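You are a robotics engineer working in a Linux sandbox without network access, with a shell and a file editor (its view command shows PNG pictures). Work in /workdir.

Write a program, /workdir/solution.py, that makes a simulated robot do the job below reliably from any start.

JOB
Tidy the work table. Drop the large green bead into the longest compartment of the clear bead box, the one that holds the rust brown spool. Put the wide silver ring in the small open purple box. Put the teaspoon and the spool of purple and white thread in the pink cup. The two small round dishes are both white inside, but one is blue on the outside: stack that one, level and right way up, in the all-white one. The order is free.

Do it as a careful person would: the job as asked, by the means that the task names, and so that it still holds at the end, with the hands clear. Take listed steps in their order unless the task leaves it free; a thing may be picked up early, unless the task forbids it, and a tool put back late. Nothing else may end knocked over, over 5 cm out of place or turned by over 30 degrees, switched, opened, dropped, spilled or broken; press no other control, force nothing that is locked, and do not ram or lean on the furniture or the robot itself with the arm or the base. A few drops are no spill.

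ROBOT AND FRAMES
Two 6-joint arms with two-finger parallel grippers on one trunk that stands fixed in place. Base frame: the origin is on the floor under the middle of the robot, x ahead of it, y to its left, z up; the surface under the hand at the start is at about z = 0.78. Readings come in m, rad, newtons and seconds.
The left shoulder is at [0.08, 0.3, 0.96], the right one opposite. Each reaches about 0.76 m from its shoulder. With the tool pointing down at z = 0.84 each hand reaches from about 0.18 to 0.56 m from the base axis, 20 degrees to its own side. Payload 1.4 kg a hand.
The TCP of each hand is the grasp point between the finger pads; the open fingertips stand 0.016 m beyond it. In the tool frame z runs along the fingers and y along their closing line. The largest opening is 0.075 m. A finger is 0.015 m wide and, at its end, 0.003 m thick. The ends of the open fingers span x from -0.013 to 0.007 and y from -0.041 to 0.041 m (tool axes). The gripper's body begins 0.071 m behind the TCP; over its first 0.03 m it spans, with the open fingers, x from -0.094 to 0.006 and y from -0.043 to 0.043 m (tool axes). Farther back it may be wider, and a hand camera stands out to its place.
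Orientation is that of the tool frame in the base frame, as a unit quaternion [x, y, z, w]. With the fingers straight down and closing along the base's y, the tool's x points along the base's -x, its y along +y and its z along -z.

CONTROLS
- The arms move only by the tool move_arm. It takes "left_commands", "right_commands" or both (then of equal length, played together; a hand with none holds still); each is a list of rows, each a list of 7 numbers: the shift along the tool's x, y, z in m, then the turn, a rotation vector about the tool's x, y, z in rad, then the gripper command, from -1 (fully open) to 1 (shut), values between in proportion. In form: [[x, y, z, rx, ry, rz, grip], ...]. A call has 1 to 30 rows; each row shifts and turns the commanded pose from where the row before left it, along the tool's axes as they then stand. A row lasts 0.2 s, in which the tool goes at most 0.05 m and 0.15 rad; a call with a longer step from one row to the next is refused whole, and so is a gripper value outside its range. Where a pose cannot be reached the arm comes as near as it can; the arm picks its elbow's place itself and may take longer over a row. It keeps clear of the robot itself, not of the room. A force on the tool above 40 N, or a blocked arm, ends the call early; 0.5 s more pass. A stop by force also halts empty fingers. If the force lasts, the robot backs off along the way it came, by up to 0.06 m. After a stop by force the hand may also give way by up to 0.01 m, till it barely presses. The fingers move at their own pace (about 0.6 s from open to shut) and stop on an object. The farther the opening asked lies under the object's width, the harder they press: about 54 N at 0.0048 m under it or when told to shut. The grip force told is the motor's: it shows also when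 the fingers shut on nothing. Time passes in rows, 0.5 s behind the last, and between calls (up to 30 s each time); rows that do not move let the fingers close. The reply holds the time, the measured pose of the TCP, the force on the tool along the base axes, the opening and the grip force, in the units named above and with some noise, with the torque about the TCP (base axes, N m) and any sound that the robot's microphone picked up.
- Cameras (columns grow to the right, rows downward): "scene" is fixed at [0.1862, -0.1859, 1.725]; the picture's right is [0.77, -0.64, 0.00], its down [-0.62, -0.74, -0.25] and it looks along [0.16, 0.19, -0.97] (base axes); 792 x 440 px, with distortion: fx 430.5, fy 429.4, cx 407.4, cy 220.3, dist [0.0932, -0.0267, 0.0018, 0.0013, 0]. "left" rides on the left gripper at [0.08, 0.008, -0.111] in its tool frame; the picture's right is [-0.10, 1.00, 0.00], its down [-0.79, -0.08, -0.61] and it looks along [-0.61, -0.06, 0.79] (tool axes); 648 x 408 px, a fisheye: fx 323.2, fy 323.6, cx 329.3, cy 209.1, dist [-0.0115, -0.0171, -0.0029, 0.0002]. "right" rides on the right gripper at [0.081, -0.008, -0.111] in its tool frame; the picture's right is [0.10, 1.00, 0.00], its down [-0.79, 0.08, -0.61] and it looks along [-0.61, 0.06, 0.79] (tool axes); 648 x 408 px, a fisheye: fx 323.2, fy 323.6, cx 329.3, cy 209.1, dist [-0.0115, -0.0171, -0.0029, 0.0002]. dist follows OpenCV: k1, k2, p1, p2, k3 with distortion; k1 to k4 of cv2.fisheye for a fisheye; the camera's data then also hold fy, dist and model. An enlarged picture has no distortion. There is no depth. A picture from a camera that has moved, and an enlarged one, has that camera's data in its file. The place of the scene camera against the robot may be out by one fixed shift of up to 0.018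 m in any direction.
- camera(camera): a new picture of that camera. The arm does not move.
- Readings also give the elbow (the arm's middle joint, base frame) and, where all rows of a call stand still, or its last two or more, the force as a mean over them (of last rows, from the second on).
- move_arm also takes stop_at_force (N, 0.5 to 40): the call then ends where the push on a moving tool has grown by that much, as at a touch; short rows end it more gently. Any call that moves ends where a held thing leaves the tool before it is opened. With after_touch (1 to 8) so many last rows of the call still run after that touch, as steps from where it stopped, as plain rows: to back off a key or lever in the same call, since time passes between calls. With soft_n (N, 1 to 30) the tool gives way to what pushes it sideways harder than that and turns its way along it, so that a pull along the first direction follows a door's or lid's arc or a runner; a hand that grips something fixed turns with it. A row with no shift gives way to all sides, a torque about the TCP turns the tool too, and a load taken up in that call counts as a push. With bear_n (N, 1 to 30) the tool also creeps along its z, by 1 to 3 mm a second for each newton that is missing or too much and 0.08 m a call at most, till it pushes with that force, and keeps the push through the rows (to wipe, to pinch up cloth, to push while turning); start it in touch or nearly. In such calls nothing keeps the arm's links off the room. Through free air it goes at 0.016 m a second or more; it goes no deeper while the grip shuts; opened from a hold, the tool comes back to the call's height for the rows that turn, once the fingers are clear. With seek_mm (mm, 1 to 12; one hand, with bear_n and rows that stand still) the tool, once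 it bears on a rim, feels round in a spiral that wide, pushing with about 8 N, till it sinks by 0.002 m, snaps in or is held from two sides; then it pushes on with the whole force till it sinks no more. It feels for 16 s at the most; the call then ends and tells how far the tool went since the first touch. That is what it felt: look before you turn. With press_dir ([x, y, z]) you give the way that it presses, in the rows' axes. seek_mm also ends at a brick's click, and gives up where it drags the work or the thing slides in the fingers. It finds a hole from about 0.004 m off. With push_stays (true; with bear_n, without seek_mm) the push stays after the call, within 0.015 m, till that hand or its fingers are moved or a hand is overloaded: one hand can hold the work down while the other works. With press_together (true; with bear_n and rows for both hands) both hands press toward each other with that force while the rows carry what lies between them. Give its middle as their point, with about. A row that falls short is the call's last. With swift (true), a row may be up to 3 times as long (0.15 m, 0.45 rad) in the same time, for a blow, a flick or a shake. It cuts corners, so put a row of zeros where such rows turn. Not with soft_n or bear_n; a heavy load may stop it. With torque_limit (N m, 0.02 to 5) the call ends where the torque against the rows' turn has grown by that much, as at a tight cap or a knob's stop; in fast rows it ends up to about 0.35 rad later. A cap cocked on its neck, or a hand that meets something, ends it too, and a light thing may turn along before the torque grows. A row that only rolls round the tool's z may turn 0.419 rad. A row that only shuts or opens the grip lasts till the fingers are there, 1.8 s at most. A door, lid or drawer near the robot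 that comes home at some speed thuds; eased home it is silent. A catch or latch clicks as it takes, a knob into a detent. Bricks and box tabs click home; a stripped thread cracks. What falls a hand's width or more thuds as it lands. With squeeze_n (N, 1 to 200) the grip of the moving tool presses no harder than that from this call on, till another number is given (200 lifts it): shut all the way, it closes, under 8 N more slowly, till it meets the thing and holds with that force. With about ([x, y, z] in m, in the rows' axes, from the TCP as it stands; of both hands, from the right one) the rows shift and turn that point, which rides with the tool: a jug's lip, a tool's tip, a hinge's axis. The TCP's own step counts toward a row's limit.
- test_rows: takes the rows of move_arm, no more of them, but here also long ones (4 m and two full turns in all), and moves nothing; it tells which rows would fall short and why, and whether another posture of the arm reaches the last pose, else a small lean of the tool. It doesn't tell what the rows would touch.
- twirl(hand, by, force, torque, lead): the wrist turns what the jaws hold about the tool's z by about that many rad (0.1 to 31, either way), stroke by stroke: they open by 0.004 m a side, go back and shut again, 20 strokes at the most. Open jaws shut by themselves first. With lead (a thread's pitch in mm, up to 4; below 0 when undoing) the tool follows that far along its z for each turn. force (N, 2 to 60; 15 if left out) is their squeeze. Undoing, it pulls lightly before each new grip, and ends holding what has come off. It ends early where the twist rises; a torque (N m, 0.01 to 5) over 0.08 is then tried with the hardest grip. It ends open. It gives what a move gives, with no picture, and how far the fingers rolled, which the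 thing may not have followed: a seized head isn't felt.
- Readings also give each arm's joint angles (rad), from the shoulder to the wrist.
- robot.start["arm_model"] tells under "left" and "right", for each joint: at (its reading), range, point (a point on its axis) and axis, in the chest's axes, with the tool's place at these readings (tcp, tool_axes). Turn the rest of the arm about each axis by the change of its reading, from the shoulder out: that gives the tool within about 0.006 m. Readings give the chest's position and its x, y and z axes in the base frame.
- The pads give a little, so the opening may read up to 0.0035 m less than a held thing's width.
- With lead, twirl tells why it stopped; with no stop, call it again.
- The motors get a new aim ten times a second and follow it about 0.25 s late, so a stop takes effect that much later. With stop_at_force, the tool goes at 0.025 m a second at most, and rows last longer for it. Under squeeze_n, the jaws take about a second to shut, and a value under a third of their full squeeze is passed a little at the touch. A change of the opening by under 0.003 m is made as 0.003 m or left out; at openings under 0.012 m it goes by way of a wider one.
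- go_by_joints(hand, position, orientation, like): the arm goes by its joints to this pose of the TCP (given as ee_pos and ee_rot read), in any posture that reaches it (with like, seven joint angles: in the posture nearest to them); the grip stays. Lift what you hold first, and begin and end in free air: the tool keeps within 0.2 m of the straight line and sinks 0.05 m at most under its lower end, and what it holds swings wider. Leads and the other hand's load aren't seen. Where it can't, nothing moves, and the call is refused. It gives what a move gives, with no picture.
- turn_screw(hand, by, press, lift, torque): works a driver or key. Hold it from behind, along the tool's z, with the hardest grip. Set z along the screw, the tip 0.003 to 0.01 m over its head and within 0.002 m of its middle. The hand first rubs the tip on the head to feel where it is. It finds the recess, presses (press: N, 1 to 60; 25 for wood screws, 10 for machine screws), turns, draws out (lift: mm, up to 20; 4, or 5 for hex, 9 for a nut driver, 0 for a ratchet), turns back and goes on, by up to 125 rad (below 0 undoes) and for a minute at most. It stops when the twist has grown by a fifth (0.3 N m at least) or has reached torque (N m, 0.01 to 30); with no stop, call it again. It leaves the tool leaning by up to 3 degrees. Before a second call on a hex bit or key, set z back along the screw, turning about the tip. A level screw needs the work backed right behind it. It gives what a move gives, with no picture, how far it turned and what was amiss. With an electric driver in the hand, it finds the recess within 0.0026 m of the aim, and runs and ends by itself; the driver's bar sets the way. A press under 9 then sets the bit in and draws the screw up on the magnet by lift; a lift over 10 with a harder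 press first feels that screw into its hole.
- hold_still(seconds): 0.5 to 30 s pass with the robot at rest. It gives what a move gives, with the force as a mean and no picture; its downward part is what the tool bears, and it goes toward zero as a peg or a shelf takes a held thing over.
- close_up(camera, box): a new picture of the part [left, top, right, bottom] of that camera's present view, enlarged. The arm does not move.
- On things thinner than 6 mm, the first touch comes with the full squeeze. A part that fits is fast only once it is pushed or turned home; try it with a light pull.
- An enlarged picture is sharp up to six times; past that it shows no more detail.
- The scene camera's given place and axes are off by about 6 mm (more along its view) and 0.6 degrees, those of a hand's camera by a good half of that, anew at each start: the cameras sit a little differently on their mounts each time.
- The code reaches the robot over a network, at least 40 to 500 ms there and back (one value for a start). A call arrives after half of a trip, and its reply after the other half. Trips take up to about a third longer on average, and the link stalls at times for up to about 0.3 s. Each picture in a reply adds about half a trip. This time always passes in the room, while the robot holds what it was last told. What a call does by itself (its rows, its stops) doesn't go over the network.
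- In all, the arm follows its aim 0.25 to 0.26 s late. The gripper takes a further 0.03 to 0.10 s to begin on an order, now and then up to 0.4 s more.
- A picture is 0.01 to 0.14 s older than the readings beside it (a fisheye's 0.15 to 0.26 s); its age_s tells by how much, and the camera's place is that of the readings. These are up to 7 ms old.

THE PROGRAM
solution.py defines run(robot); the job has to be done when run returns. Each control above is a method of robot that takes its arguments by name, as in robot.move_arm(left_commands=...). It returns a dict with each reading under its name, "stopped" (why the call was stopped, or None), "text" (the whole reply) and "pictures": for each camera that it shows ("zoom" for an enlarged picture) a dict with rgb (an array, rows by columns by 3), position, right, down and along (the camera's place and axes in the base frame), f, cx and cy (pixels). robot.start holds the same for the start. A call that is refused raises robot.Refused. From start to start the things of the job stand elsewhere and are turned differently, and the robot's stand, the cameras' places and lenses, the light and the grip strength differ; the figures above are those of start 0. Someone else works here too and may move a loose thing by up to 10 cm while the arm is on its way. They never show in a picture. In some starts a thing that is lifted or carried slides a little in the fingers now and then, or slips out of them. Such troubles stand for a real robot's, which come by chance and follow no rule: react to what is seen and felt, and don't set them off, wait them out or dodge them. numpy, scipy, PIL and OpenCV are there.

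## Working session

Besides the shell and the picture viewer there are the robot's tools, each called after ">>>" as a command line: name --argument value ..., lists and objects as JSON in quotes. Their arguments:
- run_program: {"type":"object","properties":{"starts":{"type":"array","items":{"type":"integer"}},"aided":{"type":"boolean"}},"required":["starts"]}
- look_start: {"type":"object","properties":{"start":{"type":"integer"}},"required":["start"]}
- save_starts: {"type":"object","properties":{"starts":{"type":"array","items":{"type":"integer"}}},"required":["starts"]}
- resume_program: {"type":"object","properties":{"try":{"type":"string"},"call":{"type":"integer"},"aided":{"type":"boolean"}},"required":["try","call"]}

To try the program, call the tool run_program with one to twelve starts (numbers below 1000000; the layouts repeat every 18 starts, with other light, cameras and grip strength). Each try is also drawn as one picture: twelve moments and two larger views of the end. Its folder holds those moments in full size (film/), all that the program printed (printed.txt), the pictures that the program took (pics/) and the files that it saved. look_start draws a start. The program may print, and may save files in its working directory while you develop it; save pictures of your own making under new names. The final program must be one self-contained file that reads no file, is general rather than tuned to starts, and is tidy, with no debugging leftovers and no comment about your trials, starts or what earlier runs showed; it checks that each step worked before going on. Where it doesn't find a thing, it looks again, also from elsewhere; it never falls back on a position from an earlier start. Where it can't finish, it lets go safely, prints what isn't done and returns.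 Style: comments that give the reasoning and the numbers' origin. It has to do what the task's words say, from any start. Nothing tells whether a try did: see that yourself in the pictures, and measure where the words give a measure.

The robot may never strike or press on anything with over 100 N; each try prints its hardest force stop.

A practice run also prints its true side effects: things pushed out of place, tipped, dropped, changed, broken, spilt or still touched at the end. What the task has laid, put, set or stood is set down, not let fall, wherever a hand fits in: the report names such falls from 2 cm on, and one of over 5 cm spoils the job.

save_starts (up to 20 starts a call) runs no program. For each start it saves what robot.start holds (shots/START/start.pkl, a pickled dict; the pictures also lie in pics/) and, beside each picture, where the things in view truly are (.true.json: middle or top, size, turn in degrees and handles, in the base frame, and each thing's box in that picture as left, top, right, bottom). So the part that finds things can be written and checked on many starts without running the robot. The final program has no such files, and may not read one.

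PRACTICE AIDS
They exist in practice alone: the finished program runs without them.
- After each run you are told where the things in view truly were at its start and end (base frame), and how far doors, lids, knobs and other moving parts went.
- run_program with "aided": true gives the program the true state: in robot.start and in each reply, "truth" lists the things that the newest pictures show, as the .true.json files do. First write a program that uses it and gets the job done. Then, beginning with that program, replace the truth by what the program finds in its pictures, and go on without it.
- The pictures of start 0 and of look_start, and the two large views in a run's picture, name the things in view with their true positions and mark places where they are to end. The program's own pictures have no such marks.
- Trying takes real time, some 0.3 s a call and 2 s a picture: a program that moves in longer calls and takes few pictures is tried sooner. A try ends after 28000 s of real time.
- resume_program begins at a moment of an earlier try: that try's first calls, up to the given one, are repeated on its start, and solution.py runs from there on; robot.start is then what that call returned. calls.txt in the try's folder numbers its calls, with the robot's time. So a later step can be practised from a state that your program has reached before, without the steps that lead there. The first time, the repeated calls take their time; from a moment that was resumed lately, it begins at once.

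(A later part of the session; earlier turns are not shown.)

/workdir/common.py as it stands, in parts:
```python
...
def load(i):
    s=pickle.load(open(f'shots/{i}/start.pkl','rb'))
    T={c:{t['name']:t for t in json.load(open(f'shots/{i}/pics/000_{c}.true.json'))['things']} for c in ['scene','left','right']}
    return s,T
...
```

```bash
cd /workdir; cat src/d_bench.py
```

```text
# ------------------------------------------------------------------ the bench

# Poses of the left hand as (x, y, z, heading, tilt, roll), in degrees; the right hand takes
# their mirror images. They show the whole reach and turn every joint, 0.18 m over the table.
SURVEY = [(0.40, 0.30, 0.97, 0, 0, 0), (0.42, 0.30, 0.96, 90, 0, 0), (0.29, 0.30, 0.99, 0, 0, 0),
          (0.45, 0.32, 1.02, 10, 20, 0), (0.56, 0.17, 1.02, -10, 35, 0), (0.60, 0.13, 1.00, -20, 40, 90),
          (0.45, 0.10, 1.00, -25, 20, 0), (0.50, 0.08, 1.00, -25, 25, -90), (0.42, 0.14, 0.98, -100, 22, 0),
          (0.38, 0.28, 0.96, -110, 0, 0), (0.27, 0.12, 0.99, -25, 0, 0)]
PARKED = (0.25, 0.52, 0.98, 40, 0, 0)
# The beam that carries the arms, and their feet on it.
TRUNK = blocks(([-0.2, -0.38, 0.7], [0.14, 0.38, 0.89]),
               *[([-0.02, y - 0.06, 0.8], [0.13, y + 0.06, 1.0]) for y in (-0.3, 0.3)])
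CAMERA_SEAT = np.array([0.08, 0.0, -0.111])
VOXEL, CLUTTER_HEIGHT, SCALE_RADIUS = 0.01, 0.13, 0.14


def posture(arm, x, y, z, heading, tilt, roll):
    """The true angles at which the arm reads this pose, mirrored for the right arm."""
    axes = tool_axes(rad(arm.sign * heading), rad(tilt), rad(arm.sign * roll))
    return arm.kin.solve(np.array([x, arm.sign * y, z]) + arm.kin.shift, axes) + arm.zeros


def in_base(tcps, axes, points):
    """Points given in tool axes, for each of many poses."""
    return tcps[:, None] + points @ np.swapaxes(axes, 1, 2)


def arm_balls(arm, postures):
    """Middles and radii of balls that fill the hand behind its fingers, and the links."""
    elbow, wrist, hub, tcps, axes = arm.kin.chain(postures)
    links = [hub, (hub + wrist) / 2] + [wrist + part * (elbow - wrist) for part in np.linspace(0, 1, 6)]
    return (np.concatenate([in_base(tcps, axes, HAND_BALLS[:, :3]), np.stack(links, 1)], 1),
            np.append(HAND_BALLS[:, 3], [0.045] * len(links)))


def both_fingers(opening):
    depths = np.array([TIP, 0.01, 0.003, -0.005, -0.013, -0.024, -0.035, -0.048, -0.06])
    return np.concatenate([finger_points(opening, side, depths) for side in (-1, 1)])


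class Bench:
    """The two arms and what they know of the table."""

    def __init__(self, robot):
        readings = dict(robot.start)
        self.arms = [Arm(robot, name, readings) for name in ("left", "right")]
        self.things = {}            # what stands on the table, by name
        self.scale = None           # middle of the level top that the blue dish was found on
        self.clutter = None         # distance to all else, on a grid

    def other(self, arm):
        return self.arms[arm is self.arms[0]]

    def besides(self, *names):
        """All known things but these, with what the hands hold."""
        held = [arm.carried() for arm in self.arms if arm.held]
        return [thing for thing in [*self.things.values(), *held] if thing.name not in names]

    # ---- the first look round

    def survey(self):
        views = []
        for arm in self.arms:
            tcp, axes = arm.pose
            arm.follow(arm.straight_path(np.array([tcp[0], tcp[1], max(tcp[2], 0.96)]), axes), 0.15)
        for arm in self.arms:
            for pose in SURVEY:
                arm.follow(joint_path(arm.intended, posture(arm, *pose)))
                views.append(arm.look())
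            arm.follow(joint_path(arm.intended, posture(arm, *PARKED)))
        if calibrate(self.arms, views) < 300:
            print("Little of the table's grain could be matched; the arms may be some millimetres out.")
        for name in ("cup", "purple box", "bead box", "bead", "spool"):
            self.search(name, views)
        self.tell_dishes_apart(views)
        for name in ("spoon", "ring"):      # bare metal last, when its look-alikes are known
            self.search(name, views)
        self.map_clutter(views)

    def search(self, name, views, round_about=None):
        """Look for a thing in these views, all over or within the 0.1 m that it may
        have been moved from a point. True if it was found."""
        low, high = (REACH_LOW, REACH_HIGH) if round_about is None else (round_about[:2] - 0.125, round_about[:2] + 0.125)
        height = self.things[name].position[2] if name in self.things else TABLE + 0.004 * (name == "bead box")
        found = candidates(name, views, low, high, height, self.besides(name))
        if found:
            self.things[name] = found[0]
        return bool(found)

    def tell_dishes_apart(self, views):
        """Find the two white rims, at whatever height, and see which has a blue wall under it."""
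        others, rims = self.besides("white dish", "blue dish"), []
        for guess in likely_places("blue dish", views, REACH_LOW, REACH_HIGH, TABLE + 0.015, others, 5):
            rim = fit(guess, best_views(guess, views), ANY_WAY[:3], others)
            if rim.contrast > FAIR and abs(rim.position[2] - TABLE - 0.02) < 0.04:
                rims.append(rim)
        for rim in sorted(rims, key=lambda rim: -rim.contrast)[:2]:
            whole, shares = Thing("white dish", rim.position, rim.axes), np.zeros(2)
            for view in views:
                wall = cv2.erode(whole.silhouette(view, "white") & ~rim.silhouette(view, "white") & view.clear,
                                 np.ones((3, 3), np.uint8))
                shares += (view.colour("navy") * wall).sum(), (view.colour("white") * wall).sum()
            dish = rim if shares[0] > shares[1] else whole
            if dish.name not in self.things:
                if dish.position[2] < TABLE + 0.008:
                    dish.position[2] = TABLE
                elif self.scale is None:
                    self.scale = dish.position.copy()
                self.things[dish.name] = fit(dish, best_views(dish, views), dish.level_ways, others)

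    def map_clutter(self, views):
        """Space is free where a view sees through it to the table or to a known thing.
        All other space counts as taken, up to the height of the tallest clutter."""
        level_points = plane_points(REACH_LOW, REACH_HIGH, VOXEL, TABLE)
        layers = np.arange(0, CLUTTER_HEIGHT + 0.05, VOXEL)
        points = (level_points[:, :, None] + layers[:, None] * UP).reshape(len(level_points), -1, 3)
        free = np.zeros(points.shape[:2])
        for view in views:
            bare = np.maximum(view.colour("wood") + view.colour("mat"), 0)
            for thing in self.things.values():
                for colour in thing.shape.layers:
                    bare = np.maximum(bare, cv2.dilate(thing.silhouette(view, colour), np.ones((7, 7), np.uint8)))
            if self.scale is not None:
                top = view.pixels(self.scale + circle(SCALE_RADIUS - 0.03, 0)).astype(np.int32)
                cv2.fillConvexPoly(bare, cv2.convexHull(top), 1.0)
            # Closing takes out studs, seams and the fringes between colours.
            bare = cv2.morphologyEx(bare, cv2.MORPH_CLOSE, np.ones((7, 7), np.uint8)) * view.clear
            free += view.sample(bare, points) > 0.7
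        free = (free > 0).reshape(*level_points.shape[:2], -1) | (layers > CLUTTER_HEIGHT)
        taken = ~np.maximum.accumulate(free, axis=2)        # nothing floats
        taken[:, :, :2] = False                             # papers and the like are no obstacle to the hand's bulk
        self.clutter = distance_transform_edt(~taken) * VOXEL - VOXEL / 2

    # ---- keeping clear

    def distance(self, points, skip=()):
        """From points to the nearest thing or clutter; farther than 0.05 m is not told apart."""
        nearest = np.full(points.shape[:-1], 0.1)
        low = points[..., 2] < TABLE + CLUTTER_HEIGHT + 0.05
        points = points[low]
        some = map_coordinates(self.clutter, ((points - [*REACH_LOW, TABLE]) / VOXEL).T, order=1, mode="nearest")
        if self.scale is not None:      # its keys stand 0.003 m proud of its top
            some = np.minimum(some, np.maximum(points[:, 2] - self.scale[2], np.hypot(*(points - self.scale)[:, :2].T) - SCALE_RADIUS))
        for thing in self.things.values():
            if thing.name not in skip:
                near = ((points - thing.middle) ** 2).sum(1) < (thing.shape.radius + 0.07) ** 2
                some[near] = np.minimum(some[near], thing.distance(points[near]))
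        nearest[low] = some
        return nearest

    def clearances(self, arm, postures, opening, skip=()):
        """For each posture the room round the fingers (which may touch the table), and round the rest."""
        fingers = self.distance(in_base(*arm.kin.pose(postures), both_fingers(opening)), skip).min(1)
        balls, radii = arm_balls(arm, postures)
        room = np.minimum(self.distance(balls, skip), balls[..., 2] - TABLE)
        room[:, :len(HAND_BALLS)] = np.minimum(room, TRUNK(balls))[:, :len(HAND_BALLS)]
        other = self.other(arm)
        theirs, their_radii = arm_balls(other, other.angles[None])
        tips = in_base(*other.kin.pose(other.angles[None]), np.array([[0.0, 0.0, 0.0], [-0.02, 0.0, -0.04]]))
        theirs, their_radii = np.concatenate([theirs[0], tips[0]]), np.append(their_radii, [0.05, 0.05])
        apart = (cdist(balls.reshape(-1, 3), theirs) - their_radii).min(1).reshape(room.shape) - 0.04
        return fingers, (np.minimum(room, apart) - radii).min(1)

    def load_clearance(self, arm, held, postures, skip=()):
        points = in_base(*arm.kin.pose(postures), held.at(held.shape.points))
        return np.minimum(self.distance(points, skip), points[..., 2] - TABLE).min(1)

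    def travel(self, arm, goal):
        """Go to a posture by the lowest way that keeps well clear of everything."""
        def raised(q, part):        # toward a posture with the hand 0.27 m over the table
            return q + part * (np.array([q[0], 0.35, 1.15, 1.1, q[4], q[5]]) - q)

        start, ways = arm.intended, []
        for first, second in [(0, 0), (0.2, 0.2), (0.5, 0.1), (0.1, 0.5), (0.5, 0.5), (1, 0.4), (0.4, 1), (1, 1)]:
            stops = [start, raised(start, first), raised(goal, second), goal]
            path = np.concatenate([joint_path(a, b) for a, b in zip(stops, stops[1:])])
            fingers, rest = self.clearances(arm, path, arm.opening)
            tips = arm.kin.pose(path)[0][:, 2] - TIP - TABLE
            room = np.min([fingers, rest, tips] + ([self.load_clearance(arm, arm.held, path)] if arm.held else []), 0)
            # The soft arm cuts corners by a centimetre or two; the ends have the room they have.
            way = np.cumsum(np.linalg.norm(np.diff(arm.kin.pose(path)[0], axis=0, prepend=arm.kin.pose(start)[0][None]), axis=1))
            wanted = np.minimum(0.025, np.minimum(room[0] + 0.2 * way, room[-1] + 0.2 * (way[-1] - way)) - 0.003)
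            ways.append(((room - wanted).min(), path))
            if ways[-1][0] >= 0:
                break
        shortfall, path = max(ways, key=lambda way: way[0])
        if shortfall < -0.015:
            raise Setback(f"the {arm.name} arm finds no clear way")
        arm.follow(path, 0.15 if arm.held else 0.22)

    def park(self, arm):
        if np.abs(arm.intended - posture(arm, *PARKED)).max() > 0.05:
            self.travel(arm, posture(arm, *PARKED))

    # ---- looking again

    def viewpoint(self, arm, point, elevation, not_from=()):
        """Score and posture for a look at a point from about this elevation."""
        heading, tilt, roll, aside, far = grid(
            rad(np.arange(-180, 180, 20)), rad([0, 12, 25, 38, 50]), rad(np.arange(-180, 180, 30)), [-0.4, 0, 0.4], [0.22, 0.3])
        axes = tool_axes(heading, tilt, roll)
        # Some 18 degrees under the picture's top edge the point is clear of the fingers.
        ray = apply(axes, unit(np.stack([np.full_like(aside, -0.33), aside, np.ones_like(aside)], -1)))
        postures = arm.kin.solve(point - far[:, None] * ray - axes @ CAMERA_SEAT, axes)
        score = -10 * np.abs(np.arcsin(-ray[:, 2]) - elevation) - 15 * far - 2 * np.abs(aside)
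        for earlier in not_from:
            score -= 8 * np.maximum(ray @ unit(point - earlier.position) - 0.7, 0) / 0.3
        score -= 0.5 * np.nan_to_num(np.abs(postures - arm.intended)).max(1)
        best = np.flatnonzero(arm.slack(postures) > 0.12)
        best = best[np.argsort(-score[best])[:400]]
        fingers, rest = self.clearances(arm, postures[best], arm.opening)
        best = best[(fingers > 0.035) & (rest > 0.03) & (arm.kin.pose(postures[best])[0][:, 2] > TABLE + 0.1)]
        return (score[best[0]], postures[best[0]]) if len(best) else (-np.inf, None)

    def look_at(self, point, elevation, arms, not_from=()):
        """A view of a point by the better placed of these arms, in a list; empty if none can get there."""
        arm, (_, goal) = max(((arm, self.viewpoint(arm, point, elevation, not_from)) for arm in arms), key=lambda a: a[1][0])
        if goal is None:
            return []
        if len(arms) > 1:
            self.park(self.other(arm))
        self.travel(arm, goal)
        return [arm.look()]

    def follow_up(self, name, views):
        """Bring a thing's place up to date from fresh views. False if they do not show it."""
        old = self.things[name]
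        new = fit(old, views, old.level_ways, self.besides(name))
        if new.contrast > SURE and new.seen > 0.4:
            self.things[name] = new
            return True
        return self.search(name, views, old.position)

    def find_again(self, name):
        """Look for a thing from above where it was last, then from elsewhere, then all over the table."""
        free, views = [arm for arm in self.arms if not arm.held], []
        for arm in self.arms:
            if arm.held:
                self.park(arm)
        if name in self.things:
            point = self.things[name].middle
            for elevation in (1.4, 1.0, 1.0):
                views += self.look_at(point, elevation, free, views)
                if views and self.follow_up(name, views):
                    return
        for arm in free:
            self.park(self.other(arm))
            for pose in SURVEY:
                self.travel(arm, posture(arm, *pose))
                views.append(arm.look())
        if not self.search(name, views):
            raise Setback(f"the {name} is nowhere to be seen")
```

```bash
cd /workdir; cat src/e_jobs.py src/f_work.py
```

```text
# ------------------------------------------------------------------ the five jobs

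HEADINGS = rad(np.arange(-180, 180, 15))


class Options:
    """Tool poses to choose from. Costs are reckoned in millimetres of lost clearance.
    The hand starts from the pose plus come, and leaves to the pose plus go."""

    def __init__(self, tcps, axes, cost, come, go=None):
        self.tcps, self.axes, self.cost = tcps, axes, cost
        self.come = np.broadcast_to(come, tcps.shape)
        self.go = self.come if go is None else np.broadcast_to(go, tcps.shape)

    def __getitem__(self, index):
        return Options(*(values[index] for values in (self.tcps, self.axes, self.cost, self.come, self.go)))


def pinch(points, axes, depth):
    """The TCPs that bring these points between the pads, with the fingers' lowest corner depth below."""
    x, z = grid(np.arange(-0.03, 0.0061, 0.001), np.arange(TIP - 0.025, TIP + 1e-6, 0.001))
    pad = np.stack([x, 0 * x, z], -1)[x >= np.interp(-z, -FINGER[:, 0], FINGER[:, 1]) - 1e-6]
    heights = axes[:, 2] @ pad.T
    heights -= heights.min(1, keepdims=True) + depth
    weights = np.exp(-(heights / 0.0012) ** 2 - ((pad - [0, 0, TIP]) ** 2).sum(1) / 0.02 ** 2)
    return points - apply(axes, weights @ pad / weights.sum(1, keepdims=True))


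def lowered(held, axes, own_point, places, floor):
    """The TCPs that bring a point of the held thing over these places, and its lowest point to floor."""
    tcps = places - axes @ held.at(own_point)
    tcps[:, 2] = floor - (axes[:, 2] @ held.at(held.shape.points).T).min(1)
    return tcps


def hanging(direction, heading, lean, aside):
    """Tool axes that point a direction of the tool's x-z plane down, with the fingers toward
    heading; its upper end then leans back toward the hand by lean, and sideways by aside."""
    tilt = np.arctan2(direction[0], direction[2])
    heading = heading + np.pi * (tilt < 0)
    return turn(aside[:, None] * level(heading)) @ tool_axes(heading, tilt - np.sign(tilt) * lean)


def room_in_cup(cup, points):
    """How far inside the cup's wall these points are; ample for those above its rim."""
    own = cup.own(points)
    inside = np.interp(own[..., 2], [CUP_FLOOR, CUP_HEIGHT], CUP_INSIDE) - np.hypot(own[..., 0], own[..., 1])
    return np.where(own[..., 2] < CUP_HEIGHT + 0.01, inside, 1.0).min(-1)


class Job:
    """One thing and where it goes."""
    name = goal = None
    opening = width = None      # fingers apart on the way in; least and most reading on the thing
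    squeeze = 25                # newtons
    slides = ()                 # the ways (tool axes) in which it can move in the fingers so that it matters
    in_goal = ()                # what else may already be there

    def grasps(self, thing):
        raise NotImplementedError

    def places(self, bench, held):
        raise NotImplementedError

    def resting(self, bench, views):
        """The thing as these views show it in its goal; None if it is not rightly there."""
        raise NotImplementedError


class BeadJob(Job):
    name, goal, opening, width = "bead", "bead box", 0.036, (0.009, 0.021)

    def grasps(self, thing):
        heading, tilt = grid(HEADINGS, rad([-24, -12, 0, 12, 24, 34]))
        axes = tool_axes(heading, tilt)
        return Options(pinch(thing.middle, axes, 0.006), axes, 6 * np.abs(tilt), 0.06 * UP)

    def places(self, bench, held):
        """As deep in the free half of the compartment as the fingers fit. The box is far off,
        so the hand leans over its front rows."""
        case = bench.things[self.goal]
        heading, tilt, roll, along, fall = grid(rad(np.arange(-60, 61, 15)), rad(np.arange(20, 71, 7)),
                                                rad(np.arange(-120, 121, 20)), [0.04, 0.065], np.arange(0.012, 0.046, 0.004))
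        axes = tool_axes(heading, tilt, roll)
        places = case.at(np.stack([along, np.full_like(along, CELL_Y), 0 * along], -1))
        tcps = lowered(held, axes, held.shape.middle, places, case.position[2] + 0.002 + fall)
        return Options(tcps, axes, 500 * fall + 60 * np.abs(along - 0.06), 0.045 * UP - 0.02 * axes[:, :, 2])

    def resting(self, bench, views):
        case = bench.things[self.goal]
        floor = case.at(np.array([0.06, CELL_Y, 0.002]))
        for thing in candidates(self.name, views, floor[:2] - 0.07, floor[:2] + 0.07, floor[2], []):
            x, y, _ = case.own(thing.middle)
            if abs(y - CELL_Y) < CELL_HALF and abs(x) < CASE_HALF[0]:
                return thing
        return None


class RingJob(Job):
    name, goal, opening, width = "ring", "purple box", 0.047, (0.022, 0.032)

    def grasps(self, thing):
        # The ring is 6 mm high, so the fingertips are sent 1.5 mm into the table, to touch it for sure.
        heading, tilt = grid(HEADINGS, rad([-24, -12, 0, 12, 24, 34]))
        axes = tool_axes(heading, tilt)
        return Options(pinch(thing.middle, axes, 0.003) - 0.0015 * UP, axes, 10 * np.abs(tilt), 0.06 * UP)

    def places(self, bench, held):
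        box = bench.things[self.goal]
        heading, tilt, roll, fall = grid(HEADINGS, rad([0, 12, 24, 34]), rad(np.arange(-180, 180, 45)), [0.003, 0.006, 0.01, 0.015])
        axes = tool_axes(heading, tilt, roll)
        slant = np.arccos(np.clip(axes[:, 2] @ held.axes[:, 2], -1, 1))
        tcps = lowered(held, axes, held.shape.middle, box.position, box.position[2] + BOX_FLOOR + fall)
        return Options(tcps, axes, 1200 * fall + 10 * slant, 0.06 * UP)

    def resting(self, bench, views):
        box = bench.things[self.goal]
        floor = box.at(BOX_FLOOR * UP)
        for thing in candidates(self.name, views, floor[:2] - 0.04, floor[:2] + 0.04, floor[2], []):
            if np.abs(box.own(thing.middle)[:2]).max() < 0.035:
                return thing
        return None


class DishJob(Job):
    """The dish is wider than the fingers open, so it is pinched by its wall, one finger in it and one under it."""
    name, goal, opening, width, squeeze = "blue dish", "white dish", 0.017, (0.0008, 0.009), 45
    slides = ANY_WAY
    SLOPE = rad(42)
    NESTED = 0.009              # how much higher it stands in the other dish

    def grasps(self, thing):
        heading, roll = grid(rad(np.arange(-180, 180, 7.5)), rad([-90, 90]))
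        axes = tool_axes(heading, np.pi / 2 - self.SLOPE, roll)
        rim = thing.at(0.0225 * UP) - 0.0535 * level(heading)
        # The pads widen toward -x, so their middle is 4 mm that way.
        return Options(rim + axes @ [0.004, 0, 0], axes, 0 * heading, -0.05 * axes[:, :, 2], 0.04 * UP)

    def places(self, bench, held):
        under = bench.things[self.goal]
        axes = turn(rad(np.arange(-180, 180, 7.5))[:, None] * UP) @ held.axes.T
        tcps = under.position + self.NESTED * UP - axes @ held.position
        return Options(tcps, axes, np.zeros(len(axes)), 0.05 * UP, -0.04 * axes[:, :, 2])

    def resting(self, bench, views):
        under = bench.things[self.goal]
        thing = fit(Thing(self.name, under.position + self.NESTED * UP, np.eye(3)), views, ANY_WAY[:5], [under])
        off = thing.position - under.position
        level_enough = thing.axes[2, 2] > np.cos(rad(5))
        return thing if level_enough and np.hypot(*off[:2]) < 0.008 and 0.003 < off[2] < 0.018 else None


class SpoolJob(Job):
    """The spool is longer than the cup is wide. It is taken near one end with the fingers slanting
    along it, so that it can be stood up in the cup without the hand lying flat."""
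    name, goal, opening, width = "spool", "cup", 0.056, (0.03, 0.042)
    slides = ANY_WAY[[0, 2, 4]]

    def grasps(self, thing):
        end, from_middle, tilt, aside = grid([-1, 1], [0.025, 0.031], rad([-34, -27, -20, 25, 33, 40]), rad([-20, -10, 0, 10, 20]))
        toward = end[:, None] * thing.axes[:, 0]        # from the fingers to the end that goes down
        axes = turn(aside[:, None] * toward) @ tool_axes(heading_of(toward) + np.pi * (tilt < 0), tilt)
        tcps = pinch(thing.middle - from_middle[:, None] * toward, axes, 0.010)
        return Options(tcps, axes, 10 * np.abs(aside) + 300 * (from_middle - 0.025), 0.065 * UP)

    def places(self, bench, held):
        """Upright by the cup's far wall, which leaves the spoon a gap on the near side."""
        cup = bench.things[self.goal]
        end = np.sign(held.axes[:, 0] @ (held.middle - [0, 0, TIP / 2]))
        heading, lean, aside, shift, fall = grid(HEADINGS, rad([-6, 0, 6, 12]), rad([-8, 0, 8]), [0.0, 0.004], [0.002, 0.008, 0.015, 0.023, 0.032])
        axes = hanging(end * held.axes[:, 0], heading, lean, aside)
        foot = held.shape.middle + [end * SPOOL_HALF, 0, 0]
        tcps = lowered(held, axes, foot, cup.position + np.outer(shift, [1, 0, 0]), cup.position[2] + CUP_FLOOR + 0.003 + fall)
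        room = room_in_cup(cup, in_base(tcps, axes, held.at(held.shape.points)))
        cost = 700 * fall + 20 * np.hypot(lean, aside) - 600 * shift + 3000 * np.maximum(0.003 - room, 0)
        return Options(tcps, axes, cost, (CUP_HEIGHT + 0.01 - fall)[:, None] * UP, 0.06 * UP)[room > 0]

    def resting(self, bench, views):
        cup = bench.things[self.goal]
        guesses = []
        for heading, lean in [(0.0, 0.0)] + list(zip(*grid(HEADINGS[::3], rad([11, 22])))):
            axes = turn(heading * UP) @ turn([0, np.pi / 2 + lean, 0])
            guesses.append(Thing(self.name, cup.at((CUP_FLOOR + SPOOL_HALF) * UP) - axes @ SHAPES[self.name].middle, axes))
        thing = best_fit(guesses, views, ANY_WAY[[0, 1, 3, 4]], [cup])
        return thing if thing.contrast > FAIR and room_in_cup(cup, thing.middle[None]) > 0.01 else None


class SpoonJob(Job):
    """The spoon goes in bowl first beside the spool, and is held slantwise like it."""
    name, goal, opening, width = "spoon", "cup", 0.028, (0.002, 0.013)
    slides = ANY_WAY[[0, 2, 4]]
    in_goal = ("spool",)

    def grasps(self, thing):
        along, tilt, aside = grid([-0.018, -0.026, -0.034], rad([-34, -27, -20, -10, 10, 20, 30, 38]), rad([-10, 0, 10]))
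        toward = thing.axes[:, 0]
        axes = turn(aside[:, None] * toward) @ tool_axes(heading_of(toward) + np.pi * (tilt < 0), tilt)
        points = thing.at(np.stack([along, 0 * along, np.full_like(along, 0.005)], -1))
        return Options(pinch(points, axes, 0.005) - 0.001 * UP, axes, 25 * np.abs(aside) - 150 * along, 0.06 * UP)

    def places(self, bench, held):
        cup, spool = bench.things[self.goal], bench.things.get("spool")
        heading, lean, back, fall = grid(HEADINGS, rad([-6, 0, 6, 12, 18]), [-0.026, -0.02, 0.0, 0.016, 0.02, 0.024, 0.028],
                                         [0.003, 0.01, 0.017, 0.026, 0.036])
        axes = hanging(held.axes[:, 0], heading, lean, 0 * lean)
        places = cup.position - back[:, None] * level(heading)
        tcps = lowered(held, axes, np.array([0.047, 0, 0.007]), places, cup.position[2] + CUP_FLOOR + fall)
        points = in_base(tcps, axes, held.at(held.shape.points))
        room = room_in_cup(cup, points)
        if spool is not None:
            # A gentle touch only shoves the spool aside, so it has 2 mm less of radius here.
            for lift in (0.0, 0.025, 0.05):
                own = spool.own(points + lift * UP) - spool.shape.middle
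                apart = np.maximum(np.hypot(own[..., 1], own[..., 2]) - SPOOL_RADIUS + 0.002, np.abs(own[..., 0]) - SPOOL_HALF)
                room = np.minimum(room, apart.min(1))
        cost = 500 * fall + 2000 * np.maximum(0.003 - room, 0)
        return Options(tcps, axes, cost, (2 * SPOOL_HALF + 0.015 - fall)[:, None] * UP, 0.07 * UP)[room > -0.003]

    def resting(self, bench, views):
        cup, guesses = bench.things[self.goal], []
        for heading, lean, back in zip(*grid(HEADINGS, rad([10, 20, 30, 40]), [-0.015, 0.0, 0.018])):
            axes = turn(heading * UP) @ turn([0, np.pi / 2 + lean, 0])
            tip = cup.at((CUP_FLOOR + 0.003) * UP) + back * level(heading)
            guesses.append(Thing(self.name, tip - axes @ [0.07, 0, 0.012], axes))
        thing = best_fit(guesses, views, ANY_WAY[:5], bench.besides(self.name))
        return thing if thing.contrast > 0.3 and room_in_cup(cup, thing.at(BOWL).mean(0)[None]) < 0.04 else None


# Small things first; the spool before the spoon, which then fills the gap that is left.
JOBS = [BeadJob(), RingJob(), DishJob(), SpoolJob(), SpoonJob()]


# ------------------------------------------------------------------ taking and putting

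def rate(bench, arm, options, opening, skip=(), held=None, held_skip=()):
    """A score for each option: room round the hand and in the joints, less its cost."""
    offsets = [0 * options.come, 0.35 * options.come, options.come, options.go]
    postures = [arm.kin.solve(options.tcps + offset, options.axes) for offset in offsets]
    slack = np.min([arm.slack(q) for q in postures], 0)
    plain = np.where(slack > 0.04, 25 * np.minimum(slack, 0.22) - options.cost, -np.inf)
    scores = np.full(len(plain), -np.inf)
    order = np.argsort(-plain)[:np.isfinite(plain).sum()]
    for first in range(0, len(order), 300):
        some = order[first:first + 300]
        if plain[some[0]] < scores.max() - 8:   # the rest could hardly catch up
            break
        fingers, rest = np.full(len(some), 0.008), np.full(len(some), 0.025)
        for q in postures:
            now = bench.clearances(arm, q[some], opening, skip)
            fingers, rest = np.minimum(fingers, now[0]), np.minimum(rest, now[1])
            if held is not None:
                rest = np.minimum(rest, 0.006 + bench.load_clearance(arm, held, q[some], held_skip) * 4)
            keep = (fingers > 0.0015) & (rest > 0.004)
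            some, fingers, rest = some[keep], fingers[keep], rest[keep]
            if not len(some):
                break
        scores[some] = plain[some] + 1200 * (fingers - 0.008) + 500 * (rest - 0.025)
    return scores


def plan_place(bench, arm, job, held, stay=False):
    """The best pose to let go in, and its score. With stay, one near the present pose is preferred."""
    options = job.places(bench, held)
    if stay:
        options.cost = options.cost + 8 * np.linalg.norm(turn_between(arm.pose[1], options.axes), axis=1)
    # The dish's lower finger has to go right down to the other dish's wall.
    skip = (job.name, job.goal) if isinstance(job, DishJob) else (job.name,)
    scores = rate(bench, arm, options, job.width[1] + 0.006, skip, held, (job.name, job.goal, *job.in_goal))
    return (scores.max(), options[scores.argmax()]) if len(scores) else (-np.inf, None)


def plan_grasp(bench, job):
    """The arm and grasp that do best for both taking the thing and putting it down."""
    thing, plans = bench.things[job.name], []
    options = job.grasps(thing)
    for arm in bench.arms:
        scores, tried = rate(bench, arm, options, job.opening, (job.name,)), []
        for k in np.argsort(-scores)[:np.isfinite(scores).sum()]:
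            held = thing.into(options.tcps[k], options.axes[k])
            # Grasps that hold the thing alike would be put down alike.
            mark = np.append(held.axes[:, 0 if thing.shape.period else 2] * 0.03, held.middle)
            if len(tried) < 10 and all(np.linalg.norm(mark - earlier) > 0.003 for earlier in tried):
                tried.append(mark)
                plans.append((scores[k] + plan_place(bench, arm, job, held)[0], arm, options[k]))
    score, arm, grasp = max(plans, key=lambda plan: plan[0], default=(-np.inf, None, None))
    if not np.isfinite(score):
        raise Setback(f"no hand can take the {job.name} to its place from where it lies")
    return arm, grasp


def apart(a, b):
    """How far the points of a thing are from where they were, allowing for its symmetry."""
    return cdist(a.at(a.shape.points), b.at(b.shape.points)).min(1).max()


def check_grip(arm, job):
    if not job.width[0] < arm.opening < job.width[1]:
        raise Setback(f"the {job.name} is not in the fingers")


def take(bench, job):
    """Take the job's thing and lift it. Returns the arm that holds it."""
    for _ in range(4):
        for arm in bench.arms:
            bench.park(arm)
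        arm, grasp = plan_grasp(bench, job)
        planned = bench.things[job.name]
        arm.set_opening(job.opening)
        bench.travel(arm, arm.kin.solve(grasp.tcps + grasp.come, grasp.axes))
        if not bench.follow_up(job.name, [arm.look()]):
            bench.find_again(job.name)
        elif apart(planned, bench.things[job.name]) < 0.01:
            break
    else:
        raise Setback(f"the {job.name} does not stay where it is seen")

    def aim():      # the grasp moves along with the thing
        now = bench.things[job.name]
        swing = turn(((heading_of(now.axes[:, 0]) - heading_of(planned.axes[:, 0]) + np.pi / 2) % np.pi - np.pi / 2) * UP)
        return now.middle + swing @ (grasp.tcps - planned.middle), swing @ grasp.axes

    tcp, axes = aim()
    arm.slide(tcp + 0.7 * grasp.come, axes)
    arm.settle(0.003)
    arm.slide(tcp + 0.4 * grasp.come, axes)
    arm.settle(0.003)
    if not bench.follow_up(job.name, [arm.look()]) or apart(planned, bench.things[job.name]) > 0.015:
        arm.slide(tcp + grasp.come)
        raise Setback(f"the {job.name} has been moved")
    tcp, axes = aim()
    arm.slide(tcp + 0.12 * grasp.come, axes, 0.04)
    arm.settle()
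    arm.slide(tcp, axes, 0.03)
    arm.settle(0.001, 3)
    arm.set_opening(0.0, job.squeeze)
    check_grip(arm, job)
    # Closing centres the thing between the pads; only its height in them is as the arm stands.
    arm.held = bench.things.pop(job.name).into(np.array([*tcp[:2], arm.pose[0][2]]), axes)
    arm.slide(tcp + grasp.go)
    check_grip(arm, job)
    return arm


def put(bench, arm, job):
    """Carry the held thing to its goal, see how both stand, and set it down."""
    place = None
    for attempt in range(5):
        score, place = plan_place(bench, arm, job, arm.held, attempt > 0)
        if not np.isfinite(score):
            raise Setback(f"the {job.name} cannot be put down as it is held")
        over = place.tcps + place.come
        if attempt and np.linalg.norm(over - arm.pose[0]) < 0.025 and np.linalg.norm(turn_between(arm.pose[1], place.axes)) < 0.3:
            break
        bench.travel(arm, arm.kin.solve(over, place.axes))
        arm.settle(0.003)
        check_grip(arm, job)
        look_before_putting(bench, arm, job)
    else:
        raise Setback(f"the {job.goal} does not stay where it is seen")
    arm.slide(over, place.axes)
    arm.settle()
    for part in (0.6, 0.2):
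        arm.slide(place.tcps + part * place.come, speed=0.04)
        arm.settle()
    arm.slide(place.tcps, speed=0.03)
    arm.settle(rounds=3)
    check_grip(arm, job)
    arm.set_opening(arm.opening + 0.011)
    bench.things[job.name], arm.held = arm.carried(), None
    arm.slide(place.tcps + place.go)


def look_before_putting(bench, arm, job):
    views = [arm.look()]
    goal = bench.things[job.goal]
    if len(job.slides):     # its own camera sees the held thing end on, so the other hand looks from the side
        views += bench.look_at((arm.carried().middle + goal.middle) / 2, 0.7, [bench.other(arm)], views)
    found = bench.follow_up(job.goal, views)
    if len(job.slides):
        tcp, axes = arm.pose
        ways = np.hstack([job.slides[:, :3] @ axes.T, job.slides[:, 3:] @ axes.T])
        thing = fit(arm.carried(), views, ways, bench.besides(job.name))
        if thing.contrast > FAIR:
            arm.held = thing.into(tcp, axes)
        bench.park(bench.other(arm))
    if not found:
        bench.find_again(job.goal)


def is_done(bench, job):
    """Look from two sides whether the job's thing rests in its goal."""
    views = []
    for elevation in (1.4, 0.9):
        views += bench.look_at(bench.things[job.goal].middle, elevation, bench.arms, views)
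    if not bench.follow_up(job.goal, views):
        bench.find_again(job.goal)
        return is_done(bench, job)
    thing = job.resting(bench, views)
    if thing is not None:
        bench.things[job.name] = thing
    return thing is not None


def run(robot):
    bench = Bench(robot)
    bench.survey()
    for job in JOBS:
        try:
            put(bench, take(bench, job), job)
            print(job.name, is_done(bench, job))
        except Setback as setback:
            print(setback)
            for arm in bench.arms:
                arm.set_opening(0.04)
                arm.held = None
    for arm in bench.arms:
        bench.park(arm)
```

```bash
cd /workdir; cat off.py plan_test.py dev/log.py dev/survey.py common.py mont.py
```

```text
"""offline: load a logged run and rebuild arms/views"""
import pickle, glob, sys, time, cv2, numpy as np
from mont import mont
def source():
    return ''.join(open(f).read() for f in sorted(glob.glob('/workdir/src/[a-j]_*.py')))
exec(compile(source(),'sol','exec'))
NAMES={'large green ceramic bead':'bead','wide silver ring':'ring','flat bracelet box':'box','long cell of the bead box':'cell','bead spoon':'spoon','weighing cup':'cup','spool of purple and white waxed thread':'spool','dish for finished pieces':'blue','trinket dish':'white'}
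class Fake:
    class Refused(Exception): pass
    def __init__(s,st): s.start=st
def truth_of(r):
    t=r.get('truth') or []
    if isinstance(t,dict): t=t.get('things',t)
    return {NAMES.get(k['name'],k['name']):k for k in t}
def load_run(d,limit=None):
    log=pickle.load(open(d+'/log.pkl','rb')); rd=dict(log[0][3]); rb=Fake(log[0][3])
    arms={n:Arm(rb,n,rd) for n in('left','right')}; views=[]; T=truth_of(log[0][3])
    files=sorted(f for f in glob.glob(d+'/pics/*.png') if not f.split('/')[-1].startswith('000') and not f.endswith('scene.png') and not f.endswith('zoom.png'))
    k=0
    for name,n,kw,r in log[1:]:
        if name=='note': continue
        if name=='camera':
            c=kw['camera']
            if c=='scene': continue
            p=dict(r['pictures'][c]); p['rgb']=cv2.imread(files[k])[...,::-1].copy()
            v=View(arms[c],p); v.file=files[k]; v.n=n; k+=1; T.update(truth_of(r)); v.truth=dict(T); views.append(v)
            if limit and k>=limit: break
        elif name in('move_arm','hold_still'): rd.update(r)
    return log,list(arms.values()),views,T
def pos(t): return np.array(t.get('centre') or t['top'])
def bgr(v): return np.ascontiguousarray(v.rgb[...,::-1])

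def calibrated(d):
    import os
    log,arms,views,T=load_run(d,22); f=d+'/cal.pkl'
    if not os.path.exists(f):
        calibrate(arms,views); pickle.dump(([(a.zeros,a.mount,a.kin.shift) for a in arms],[v.play for v in views]),open(f,'wb'))
    A,P=pickle.load(open(f,'rb'))
    for a,x in zip(arms,A): a.zeros,a.mount,a.kin.shift=x
    for v,p in zip(views,P): v.play=p; v.place()
    return log,arms,views,T
PAL=dict(wood=(60,110,140),white=(255,255,255),green=(0,255,0),pink=(190,160,255),mat=(160,0,160),rust=(0,60,255),purple=(200,0,80),thread=(255,200,0),navy=(255,0,0),yellow=(0,255,255),black=(40,40,40))
def classpic(v):
    return (np.clip(sum(v.colour(k)[...,None]*np.float32(c) for k,c in PAL.items()),0,255)*v.clear[...,None]).astype(np.uint8)

TN={'bead':'bead','ring':'ring','purple box':'box','cup':'cup','spool':'spool','spoon':'spoon','white dish':'white','blue dish':'blue','bead box':'cell'}
def err(th,T):
    t=T[TN[th.name]]; p=th.at(np.array([0,CELL_Y,0])) if th.name=='bead box' else th.middle
    e=(p-pos(t))*1000; e[2]=(th.position[2]-(t['foot_top_z'][0] if 'foot_top_z' in t else .784))*1000
    P=th.shape.period; dy=np.degrees((heading_of(th.axes[:,0])-rad(t['yaw'])+P/2)%P-P/2) if P else 0
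    return '(%.1f %.1f %.1f|%.0f c%.2f s%.2f)'%(*e,dy,th.contrast,th.seen)
def draw(v,things,im=None):
    im=bgr(v) if im is None else im
    for th in things:
        for c in th.shape.layers:
            for s_,o in th.outlines(v,c): cv2.polylines(im,[np.round(o*8).astype(np.int32)],True,(0,0,255),1,cv2.LINE_AA,3)
    return im

def bench_of(d):
    log,arms,views,T=calibrated(d); B=Bench(arms[0].robot); B.arms=arms
    for a in arms:
        q=posture(a,*PARKED); a.aim=q-a.zeros; a.readings[a.name+'_joint angles']=np.insert(a.aim,2,0)
    for name in ("cup", "purple box", "bead box", "bead", "spool"): B.search(name, views)
    B.tell_dishes_apart(views)
    for name in ("spoon", "ring"): B.search(name, views)
    B.map_clutter(views)
    return B,views,T
def clutter_pic(B):
    h=(B.clutter<0).sum(2); im=cv2.applyColorMap((h*20).clip(0,255).astype(np.uint8),cv2.COLORMAP_JET); im[h==0]=255
    im=cv2.resize(im,None,fx=6,fy=6,interpolation=cv2.INTER_NEAREST)
    for th in B.things.values():
        p=(th.at(th.shape.points)[:,:2]-REACH_LOW)/VOXEL*6+3; cv2.polylines(im,[cv2.convexHull(p[:,::-1].astype(np.int32))],True,(0,0,0))
    return im
exec(open('off.py').read())
from common import load
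import copy
def describe(arm,o):
    z=o.axes[:,2]; q=arm.kin.solve(o.tcps,o.axes); f,r=B.clearances(arm,q[None],0.03 if not hasattr(describe,'op') else describe.op,describe.skip)
    return 'z%.3f h%d t%d camz%+.0f sl%.2f f%.0f r%.0f'%(o.tcps[2],np.degrees(heading_of(z)),np.degrees(np.arccos(-z[2])),1000*(o.axes@CAMERA_SEAT)[2],arm.slack(q),f[0]*1e3,r[0]*1e3)
def make(i):
    s,TT=load(i); T={}
    for c in TT: T.update({NAMES.get(k,k):v for k,v in TT[c].items()})
    B=Bench(Fake(s))
    for a in B.arms:
        q=posture(a,*PARKED); a.aim=q-a.zeros; a.readings[a.name+'_joint angles']=np.insert(a.aim,2,0)
    for n,k in TN.items():
        t=T[k]; p=pos(t).copy(); p[2]=t['foot_top_z'][0] if 'foot_top_z' in t else .784; R=turn(rad(t['yaw'])*UP) if SHAPES[n].period else np.eye(3)
        if n=='bead box': p=p-R@[0,CELL_Y,0]
        B.things[n]=Thing(n,p,R)
    B.scale=B.things['blue dish'].position+[0,0,.002]
    lp=plane_points(REACH_LOW,REACH_HIGH,VOXEL,TABLE); P=lp[:,:,None]+np.arange(0,.18,VOXEL)[:,None]*UP-B.scale*[1,1,0]
    taken=((np.hypot(P[...,0]-.03,P[...,1]+.205)<.076)&(P[...,2]<.9))|((abs(P[...,0]+.06)<.035)&(abs(P[...,1]+.205)<.04)&(P[...,2]<.84))
    B.clutter=distance_transform_edt(~taken)*VOXEL-VOXEL/2
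    return B
for i in map(int,sys.argv[2:]):
    B=make(i)
    for job in JOBS:
        t=time.time()
        if job.name[:3] not in sys.argv[1] and sys.argv[1]!='all':
            if job.name=='spool':
                R=turn([0,np.pi/2,0]); B.things['spool']=Thing('spool',B.things['cup'].at(np.array([.004,0,CUP_FLOOR+SPOOL_HALF]))-R@SHAPES['spool'].middle,R)
            elif job.name!='spoon': B.things.pop(job.name)
            continue
        try: arm,g=plan_grasp(B,job)
        except Setback as e: print(i,e); continue
        held=B.things[job.name].into(g.tcps,g.axes); sc,p=plan_place(B,arm,job,held)
        describe.skip=(job.name,); describe.op=job.opening; a=describe(arm,g); describe.op=job.width[1]+.006
        th=held.out_of(p.tcps,p.axes); low=th.at(th.shape.points)[:,2].min()
        print(i,job.name[:5],arm.name[0],a,'->',describe(arm,p),'low%.3f sc%.0f %.0fs'%(low,sc,time.time()-t))
        B.things.pop(job.name)
        if job.name=='spool':
            R=turn([0,np.pi/2,0]); B.things['spool']=Thing('spool',B.things['cup'].at(np.array([.004,0,CUP_FLOOR+SPOOL_HALF]))-R@SHAPES['spool'].middle,R)


# ---- development only
import pickle, time, traceback
LOG = []
class Logged:
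    def __init__(s, robot):
        s._r = robot; s.start = robot.start; s.Refused = robot.Refused; s.n = 0; s.truth = {}
        s.note_truth(robot.start)
        LOG.append(('start', 0, {}, s.strip(robot.start)))
    def note_truth(s, r):
        t = r.get('truth')
        if t:
            for k in (t['things'] if isinstance(t, dict) and 'things' in t else t):
                if isinstance(k, dict): s.truth[k['name']] = k
    def strip(s, r):
        d = {k: v for k, v in r.items() if k not in ('pictures',)}
        d['pictures'] = {c: {k: v for k, v in p.items() if k != 'rgb'} for c, p in r.get('pictures', {}).items()}
        return d
    def __getattr__(s, name):
        f = getattr(s._r, name)
        def call(**kw):
            r = f(**kw); s.n += 1; s.note_truth(r)
            LOG.append((name, s.n, kw, s.strip(r)))
            return r
        return call
def note(*a):
    LOG.append(('note', 0, {}, a))
def dev_run(robot, body):
    R = Logged(robot); t0 = time.process_time()
    try: body(R)
    except Exception: print(traceback.format_exc()[-900:])
    finally:
        pickle.dump(LOG, open('log.pkl', 'wb')); print('calls', R.n, 'cpu %.0f' % (time.process_time() - t0))
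SURVEY = [(0.40, 0.30, 0.97, 0, 0, 0), (0.42, 0.30, 0.96, 90, 0, 0), (0.29, 0.30, 0.99, 0, 0, 0), (0.45, 0.32, 1.02, 10, 20, 0),
          (0.56, 0.17, 1.02, -10, 35, 0), (0.60, 0.13, 1.0, -20, 40, 90), (0.45, 0.10, 1.0, -25, 20, 0), (0.50, 0.08, 1.0, -25, 25, -90),
          (0.42, 0.10, 0.98, -100, 40, 0), (0.38, 0.28, 0.96, -110, 0, 0), (0.27, 0.12, 0.99, -25, 0, 0)]
def body(robot):
    rd = dict(robot.start)
    arms = [Arm(robot, n, rd) for n in ('left', 'right')]
    for arm in arms:
        p, R = arm.pose
        arm.follow(arm.straight_path(np.array([p[0], p[1], 0.97]), R), 0.15)
    for arm in arms:
        s = arm.sign
        for k, (x, y, z, h, t, r) in enumerate(SURVEY + [(0.25, 0.52, 0.98, 40, 0, 0)]):
            q = arm.kin.solve(np.array([x, s * y, z]), tool_axes(rad(s * h), rad(t), rad(s * r)))
            arm.follow(joint_path(arm.aim + arm.zeros, q), 0.2)
            note('aim', q)
            if k < len(SURVEY): arm.look()
def run(robot): dev_run(robot, body)
import pickle, json, numpy as np, cv2
def load(i):
    s=pickle.load(open(f'shots/{i}/start.pkl','rb'))
    T={c:{t['name']:t for t in json.load(open(f'shots/{i}/pics/000_{c}.true.json'))['things']} for c in ['scene','left','right']}
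    return s,T
def Rof(p): return np.array([p['right'],p['down'],p['along']],float)
def proj(p,X,R=None,pos=None):
    R=Rof(p) if R is None else R; pos=np.array(p['position']) if pos is None else pos
    c=(np.atleast_2d(X)-pos)@R.T
    fy=p.get('fy',p['f'])
    if p.get('model')=='fisheye':
        r=np.hypot(c[:,0],c[:,1]); th=np.arctan2(r,c[:,2]); k=p['dist']
        d=th*(1+k[0]*th**2+k[1]*th**4+k[2]*th**6+k[3]*th**8)/np.maximum(r,1e-9)
        x,y=c[:,0]*d,c[:,1]*d
    else:
        x,y=c[:,0]/c[:,2],c[:,1]/c[:,2]
        if 'dist' in p and p['dist'] is not None:
            k1,k2,p1,p2,k3=p['dist']; r2=x*x+y*y; g=1+k1*r2+k2*r2*r2+k3*r2**3
            x,y=x*g+2*p1*x*y+p2*(r2+2*x*x),y*g+p1*(r2+2*y*y)+2*p2*x*y
    return np.c_[p['cx']+p['f']*x,p['cy']+fy*y]
import sys, cv2, numpy as np
def mont(files, cols, out, scale=1.0, labels=None):
    ims=[cv2.imread(f) if isinstance(f,str) else f for f in files]
    ims=[cv2.resize(i,None,fx=scale,fy=scale,interpolation=cv2.INTER_AREA if scale<1 else cv2.INTER_CUBIC) if scale!=1 else i.copy() for i in ims]
    h=max(i.shape[0] for i in ims); w=max(i.shape[1] for i in ims)
    rows=(len(ims)+cols-1)//cols
    M=np.zeros((rows*h,cols*w,3),np.uint8)
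    for k,i in enumerate(ims):
        r,c=divmod(k,cols)
        M[r*h:r*h+i.shape[0],c*w:c*w+i.shape[1]]=i
        if labels: cv2.putText(M,str(labels[k]),(c*w+4,r*h+18),0,0.55,(0,255,255),2)
    cv2.imwrite(out,M)
if __name__=='__main__':
    mont(sys.argv[4:],int(sys.argv[2]),sys.argv[1],float(sys.argv[3]),[f.split('/')[-1][:-4] for f in sys.argv[4:]])
```

View /workdir/start0/pics/000_scene.png

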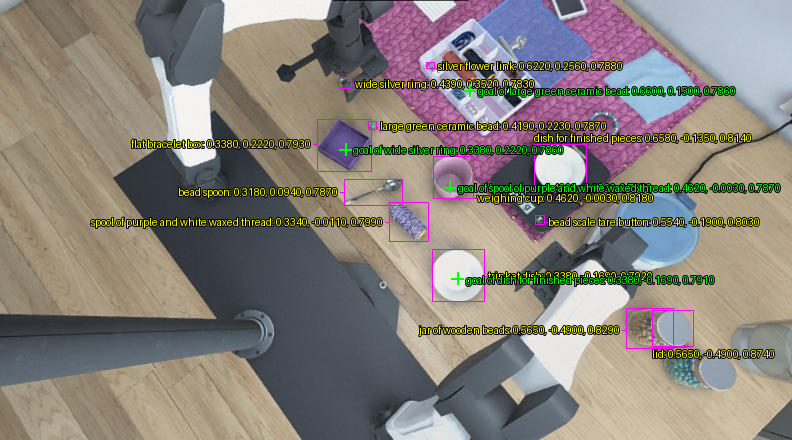

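```bash
cd /workdir; sed -i 's/np.arccos(-z\[2\])/np.arccos(np.clip(-z[2],-1,1))/' plan_test.py; python3 - <<'E'
from common import load
import numpy as np
NAMES={'large green ceramic bead':'bead','wide silver ring':'ring','flat bracelet box':'box','long cell of the bead box':'cell','bead spoon':'spoon','weighing cup':'cup','spool of purple and white waxed thread':'spool','dish for finished pieces':'blue','trinket dish':'white'}
for i in range(18):
    s,TT=load(i); T={}
    for c in TT: T.update({NAMES.get(k,k):v for k,v in TT[c].items()})
    print(i,' '.join('%s(%.2f %.2f%s)'%(k,*(T[k].get('centre') or T[k]['top'])[:2],' %d'%T[k]['yaw'] if k in('spoon','spool','cell') else '') for k in NAMES.values() if k in T))
E
```

```text
0 bead(0.42 0.22) ring(0.44 0.35) box(0.34 0.22) cell(0.66 0.15 -90) spoon(0.32 0.09 -19) cup(0.46 -0.00) spool(0.33 -0.01 95) blue(0.66 -0.14) white(0.34 -0.17)
1 bead(0.44 0.05) ring(0.46 0.28) box(0.37 0.21) cell(0.66 0.10 -90) spoon(0.31 0.06 5) cup(0.44 -0.02) spool(0.33 -0.04 86) blue(0.66 -0.18) white(0.39 -0.23)
2 bead(0.49 0.20) ring(0.43 0.17) box(0.43 0.27) cell(0.76 0.10 -90) spoon(0.40 -0.08 -110) cup(0.57 0.03) spool(0.52 -0.12 48) blue(0.76 -0.18) white(0.47 -0.30)
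3 bead(0.52 0.17) ring(0.46 0.31) box(0.39 0.19) cell(0.71 0.05 -90) spoon(0.40 0.01 -178) cup(0.51 -0.09) spool(0.41 -0.14 104) blue(0.71 -0.23) white(0.45 -0.39)
4 bead(0.38 0.10) ring(0.34 0.23) box(0.42 0.22) cell(0.66 0.10 -90) spoon(0.29 0.06 58) cup(0.45 -0.06) spool(0.30 -0.08 -116) blue(0.66 -0.18) white(0.34 -0.27)
5 bead(0.54 0.16) ring(0.54 0.29) box(0.38 0.33) cell(0.71 0.15 -90) spoon(0.39 0.09 -43) cup(0.50 -0.07) spool(0.35 -0.16 84) blue(0.71 -0.14) white(0.53 -0.33)
6 bead(0.50 0.17) ring(0.43 0.30) box(0.38 0.18) cell(0.66 0.10 -90) spoon(0.33 -0.03 -121) cup(0.46 -0.04) spool(0.34 -0.20 -16) blue(0.66 -0.18) white(0.34 -0.36)
7 bead(0.59 0.14) ring(0.52 0.29) box(0.50 0.21) cell(0.76 0.20 -90) spoon(0.36 0.23 94) cup(0.42 0.04) spool(0.54 -0.05 -37) blue(0.76 -0.09) white(0.50 -0.23)
8 bead(0.46 0.15) ring(0.45 0.29) box(0.37 0.17) cell(0.71 0.05 -90) spoon(0.45 -0.01 -157) cup(0.46 -0.18) spool(0.32 -0.10 -86) blue(0.71 -0.23) white(0.45 -0.35)
9 bead(0.53 0.31) ring(0.48 0.30) box(0.42 0.22) cell(0.71 0.15 -90) spoon(0.36 0.09 31) cup(0.49 -0.04) spool(0.37 -0.09 100) blue(0.71 -0.14) white(0.42 -0.24)
10 bead(0.44 0.18) ring(0.40 0.14) box(0.50 0.07) cell(0.71 0.05 -90) spoon(0.34 -0.06 59) cup(0.51 -0.15) spool(0.35 -0.20 20) blue(0.71 -0.23) white(0.47 -0.34)
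11 bead(0.43 0.18) ring(0.33 0.35) box(0.28 0.10) cell(0.66 0.15 -90) spoon(0.44 0.05 130) cup(0.41 -0.14) spool(0.30 -0.07 179) blue(0.66 -0.14) white(0.41 -0.30)
12 bead(0.45 0.17) ring(0.32 0.25) box(0.35 0.17) cell(0.61 0.10 -90) spoon(0.37 0.06 -171) cup(0.41 -0.09) spool(0.28 -0.03 144) blue(0.61 -0.18) white(0.37 -0.38)
13 bead(0.59 0.04) ring(0.58 0.33) box(0.43 0.16) cell(0.76 0.10 -90) spoon(0.44 0.06 -20) cup(0.49 -0.12) spool(0.40 -0.02 -176) blue(0.76 -0.18) white(0.46 -0.29)
14 bead(0.49 0.26) ring(0.48 0.34) box(0.37 0.24) cell(0.71 0.10 -90) spoon(0.33 0.06 -116) cup(0.50 -0.02) spool(0.34 -0.16 -157) blue(0.71 -0.18) white(0.41 -0.34)
15 bead(0.51 0.07) ring(0.38 0.31) box(0.40 0.22) cell(0.71 0.10 -90) spoon(0.47 0.10 -90) cup(0.39 0.01) spool(0.42 -0.13 178) blue(0.71 -0.18) white(0.37 -0.34)
16 bead(0.38 -0.02) ring(0.32 0.17) box(0.24 0.18) cell(0.61 0.05 -90) spoon(0.23 0.01 84) cup(0.37 -0.10) spool(0.26 -0.12 135) blue(0.61 -0.23) white(0.26 -0.26)
17 bead(0.56 0.21) ring(0.51 0.23) box(0.41 0.16) cell(0.76 0.10 -90) spoon(0.42 0.07 180) cup(0.46 -0.02) spool(0.46 -0.13 87) blue(0.76 -0.18) white(0.47 -0.33)
```

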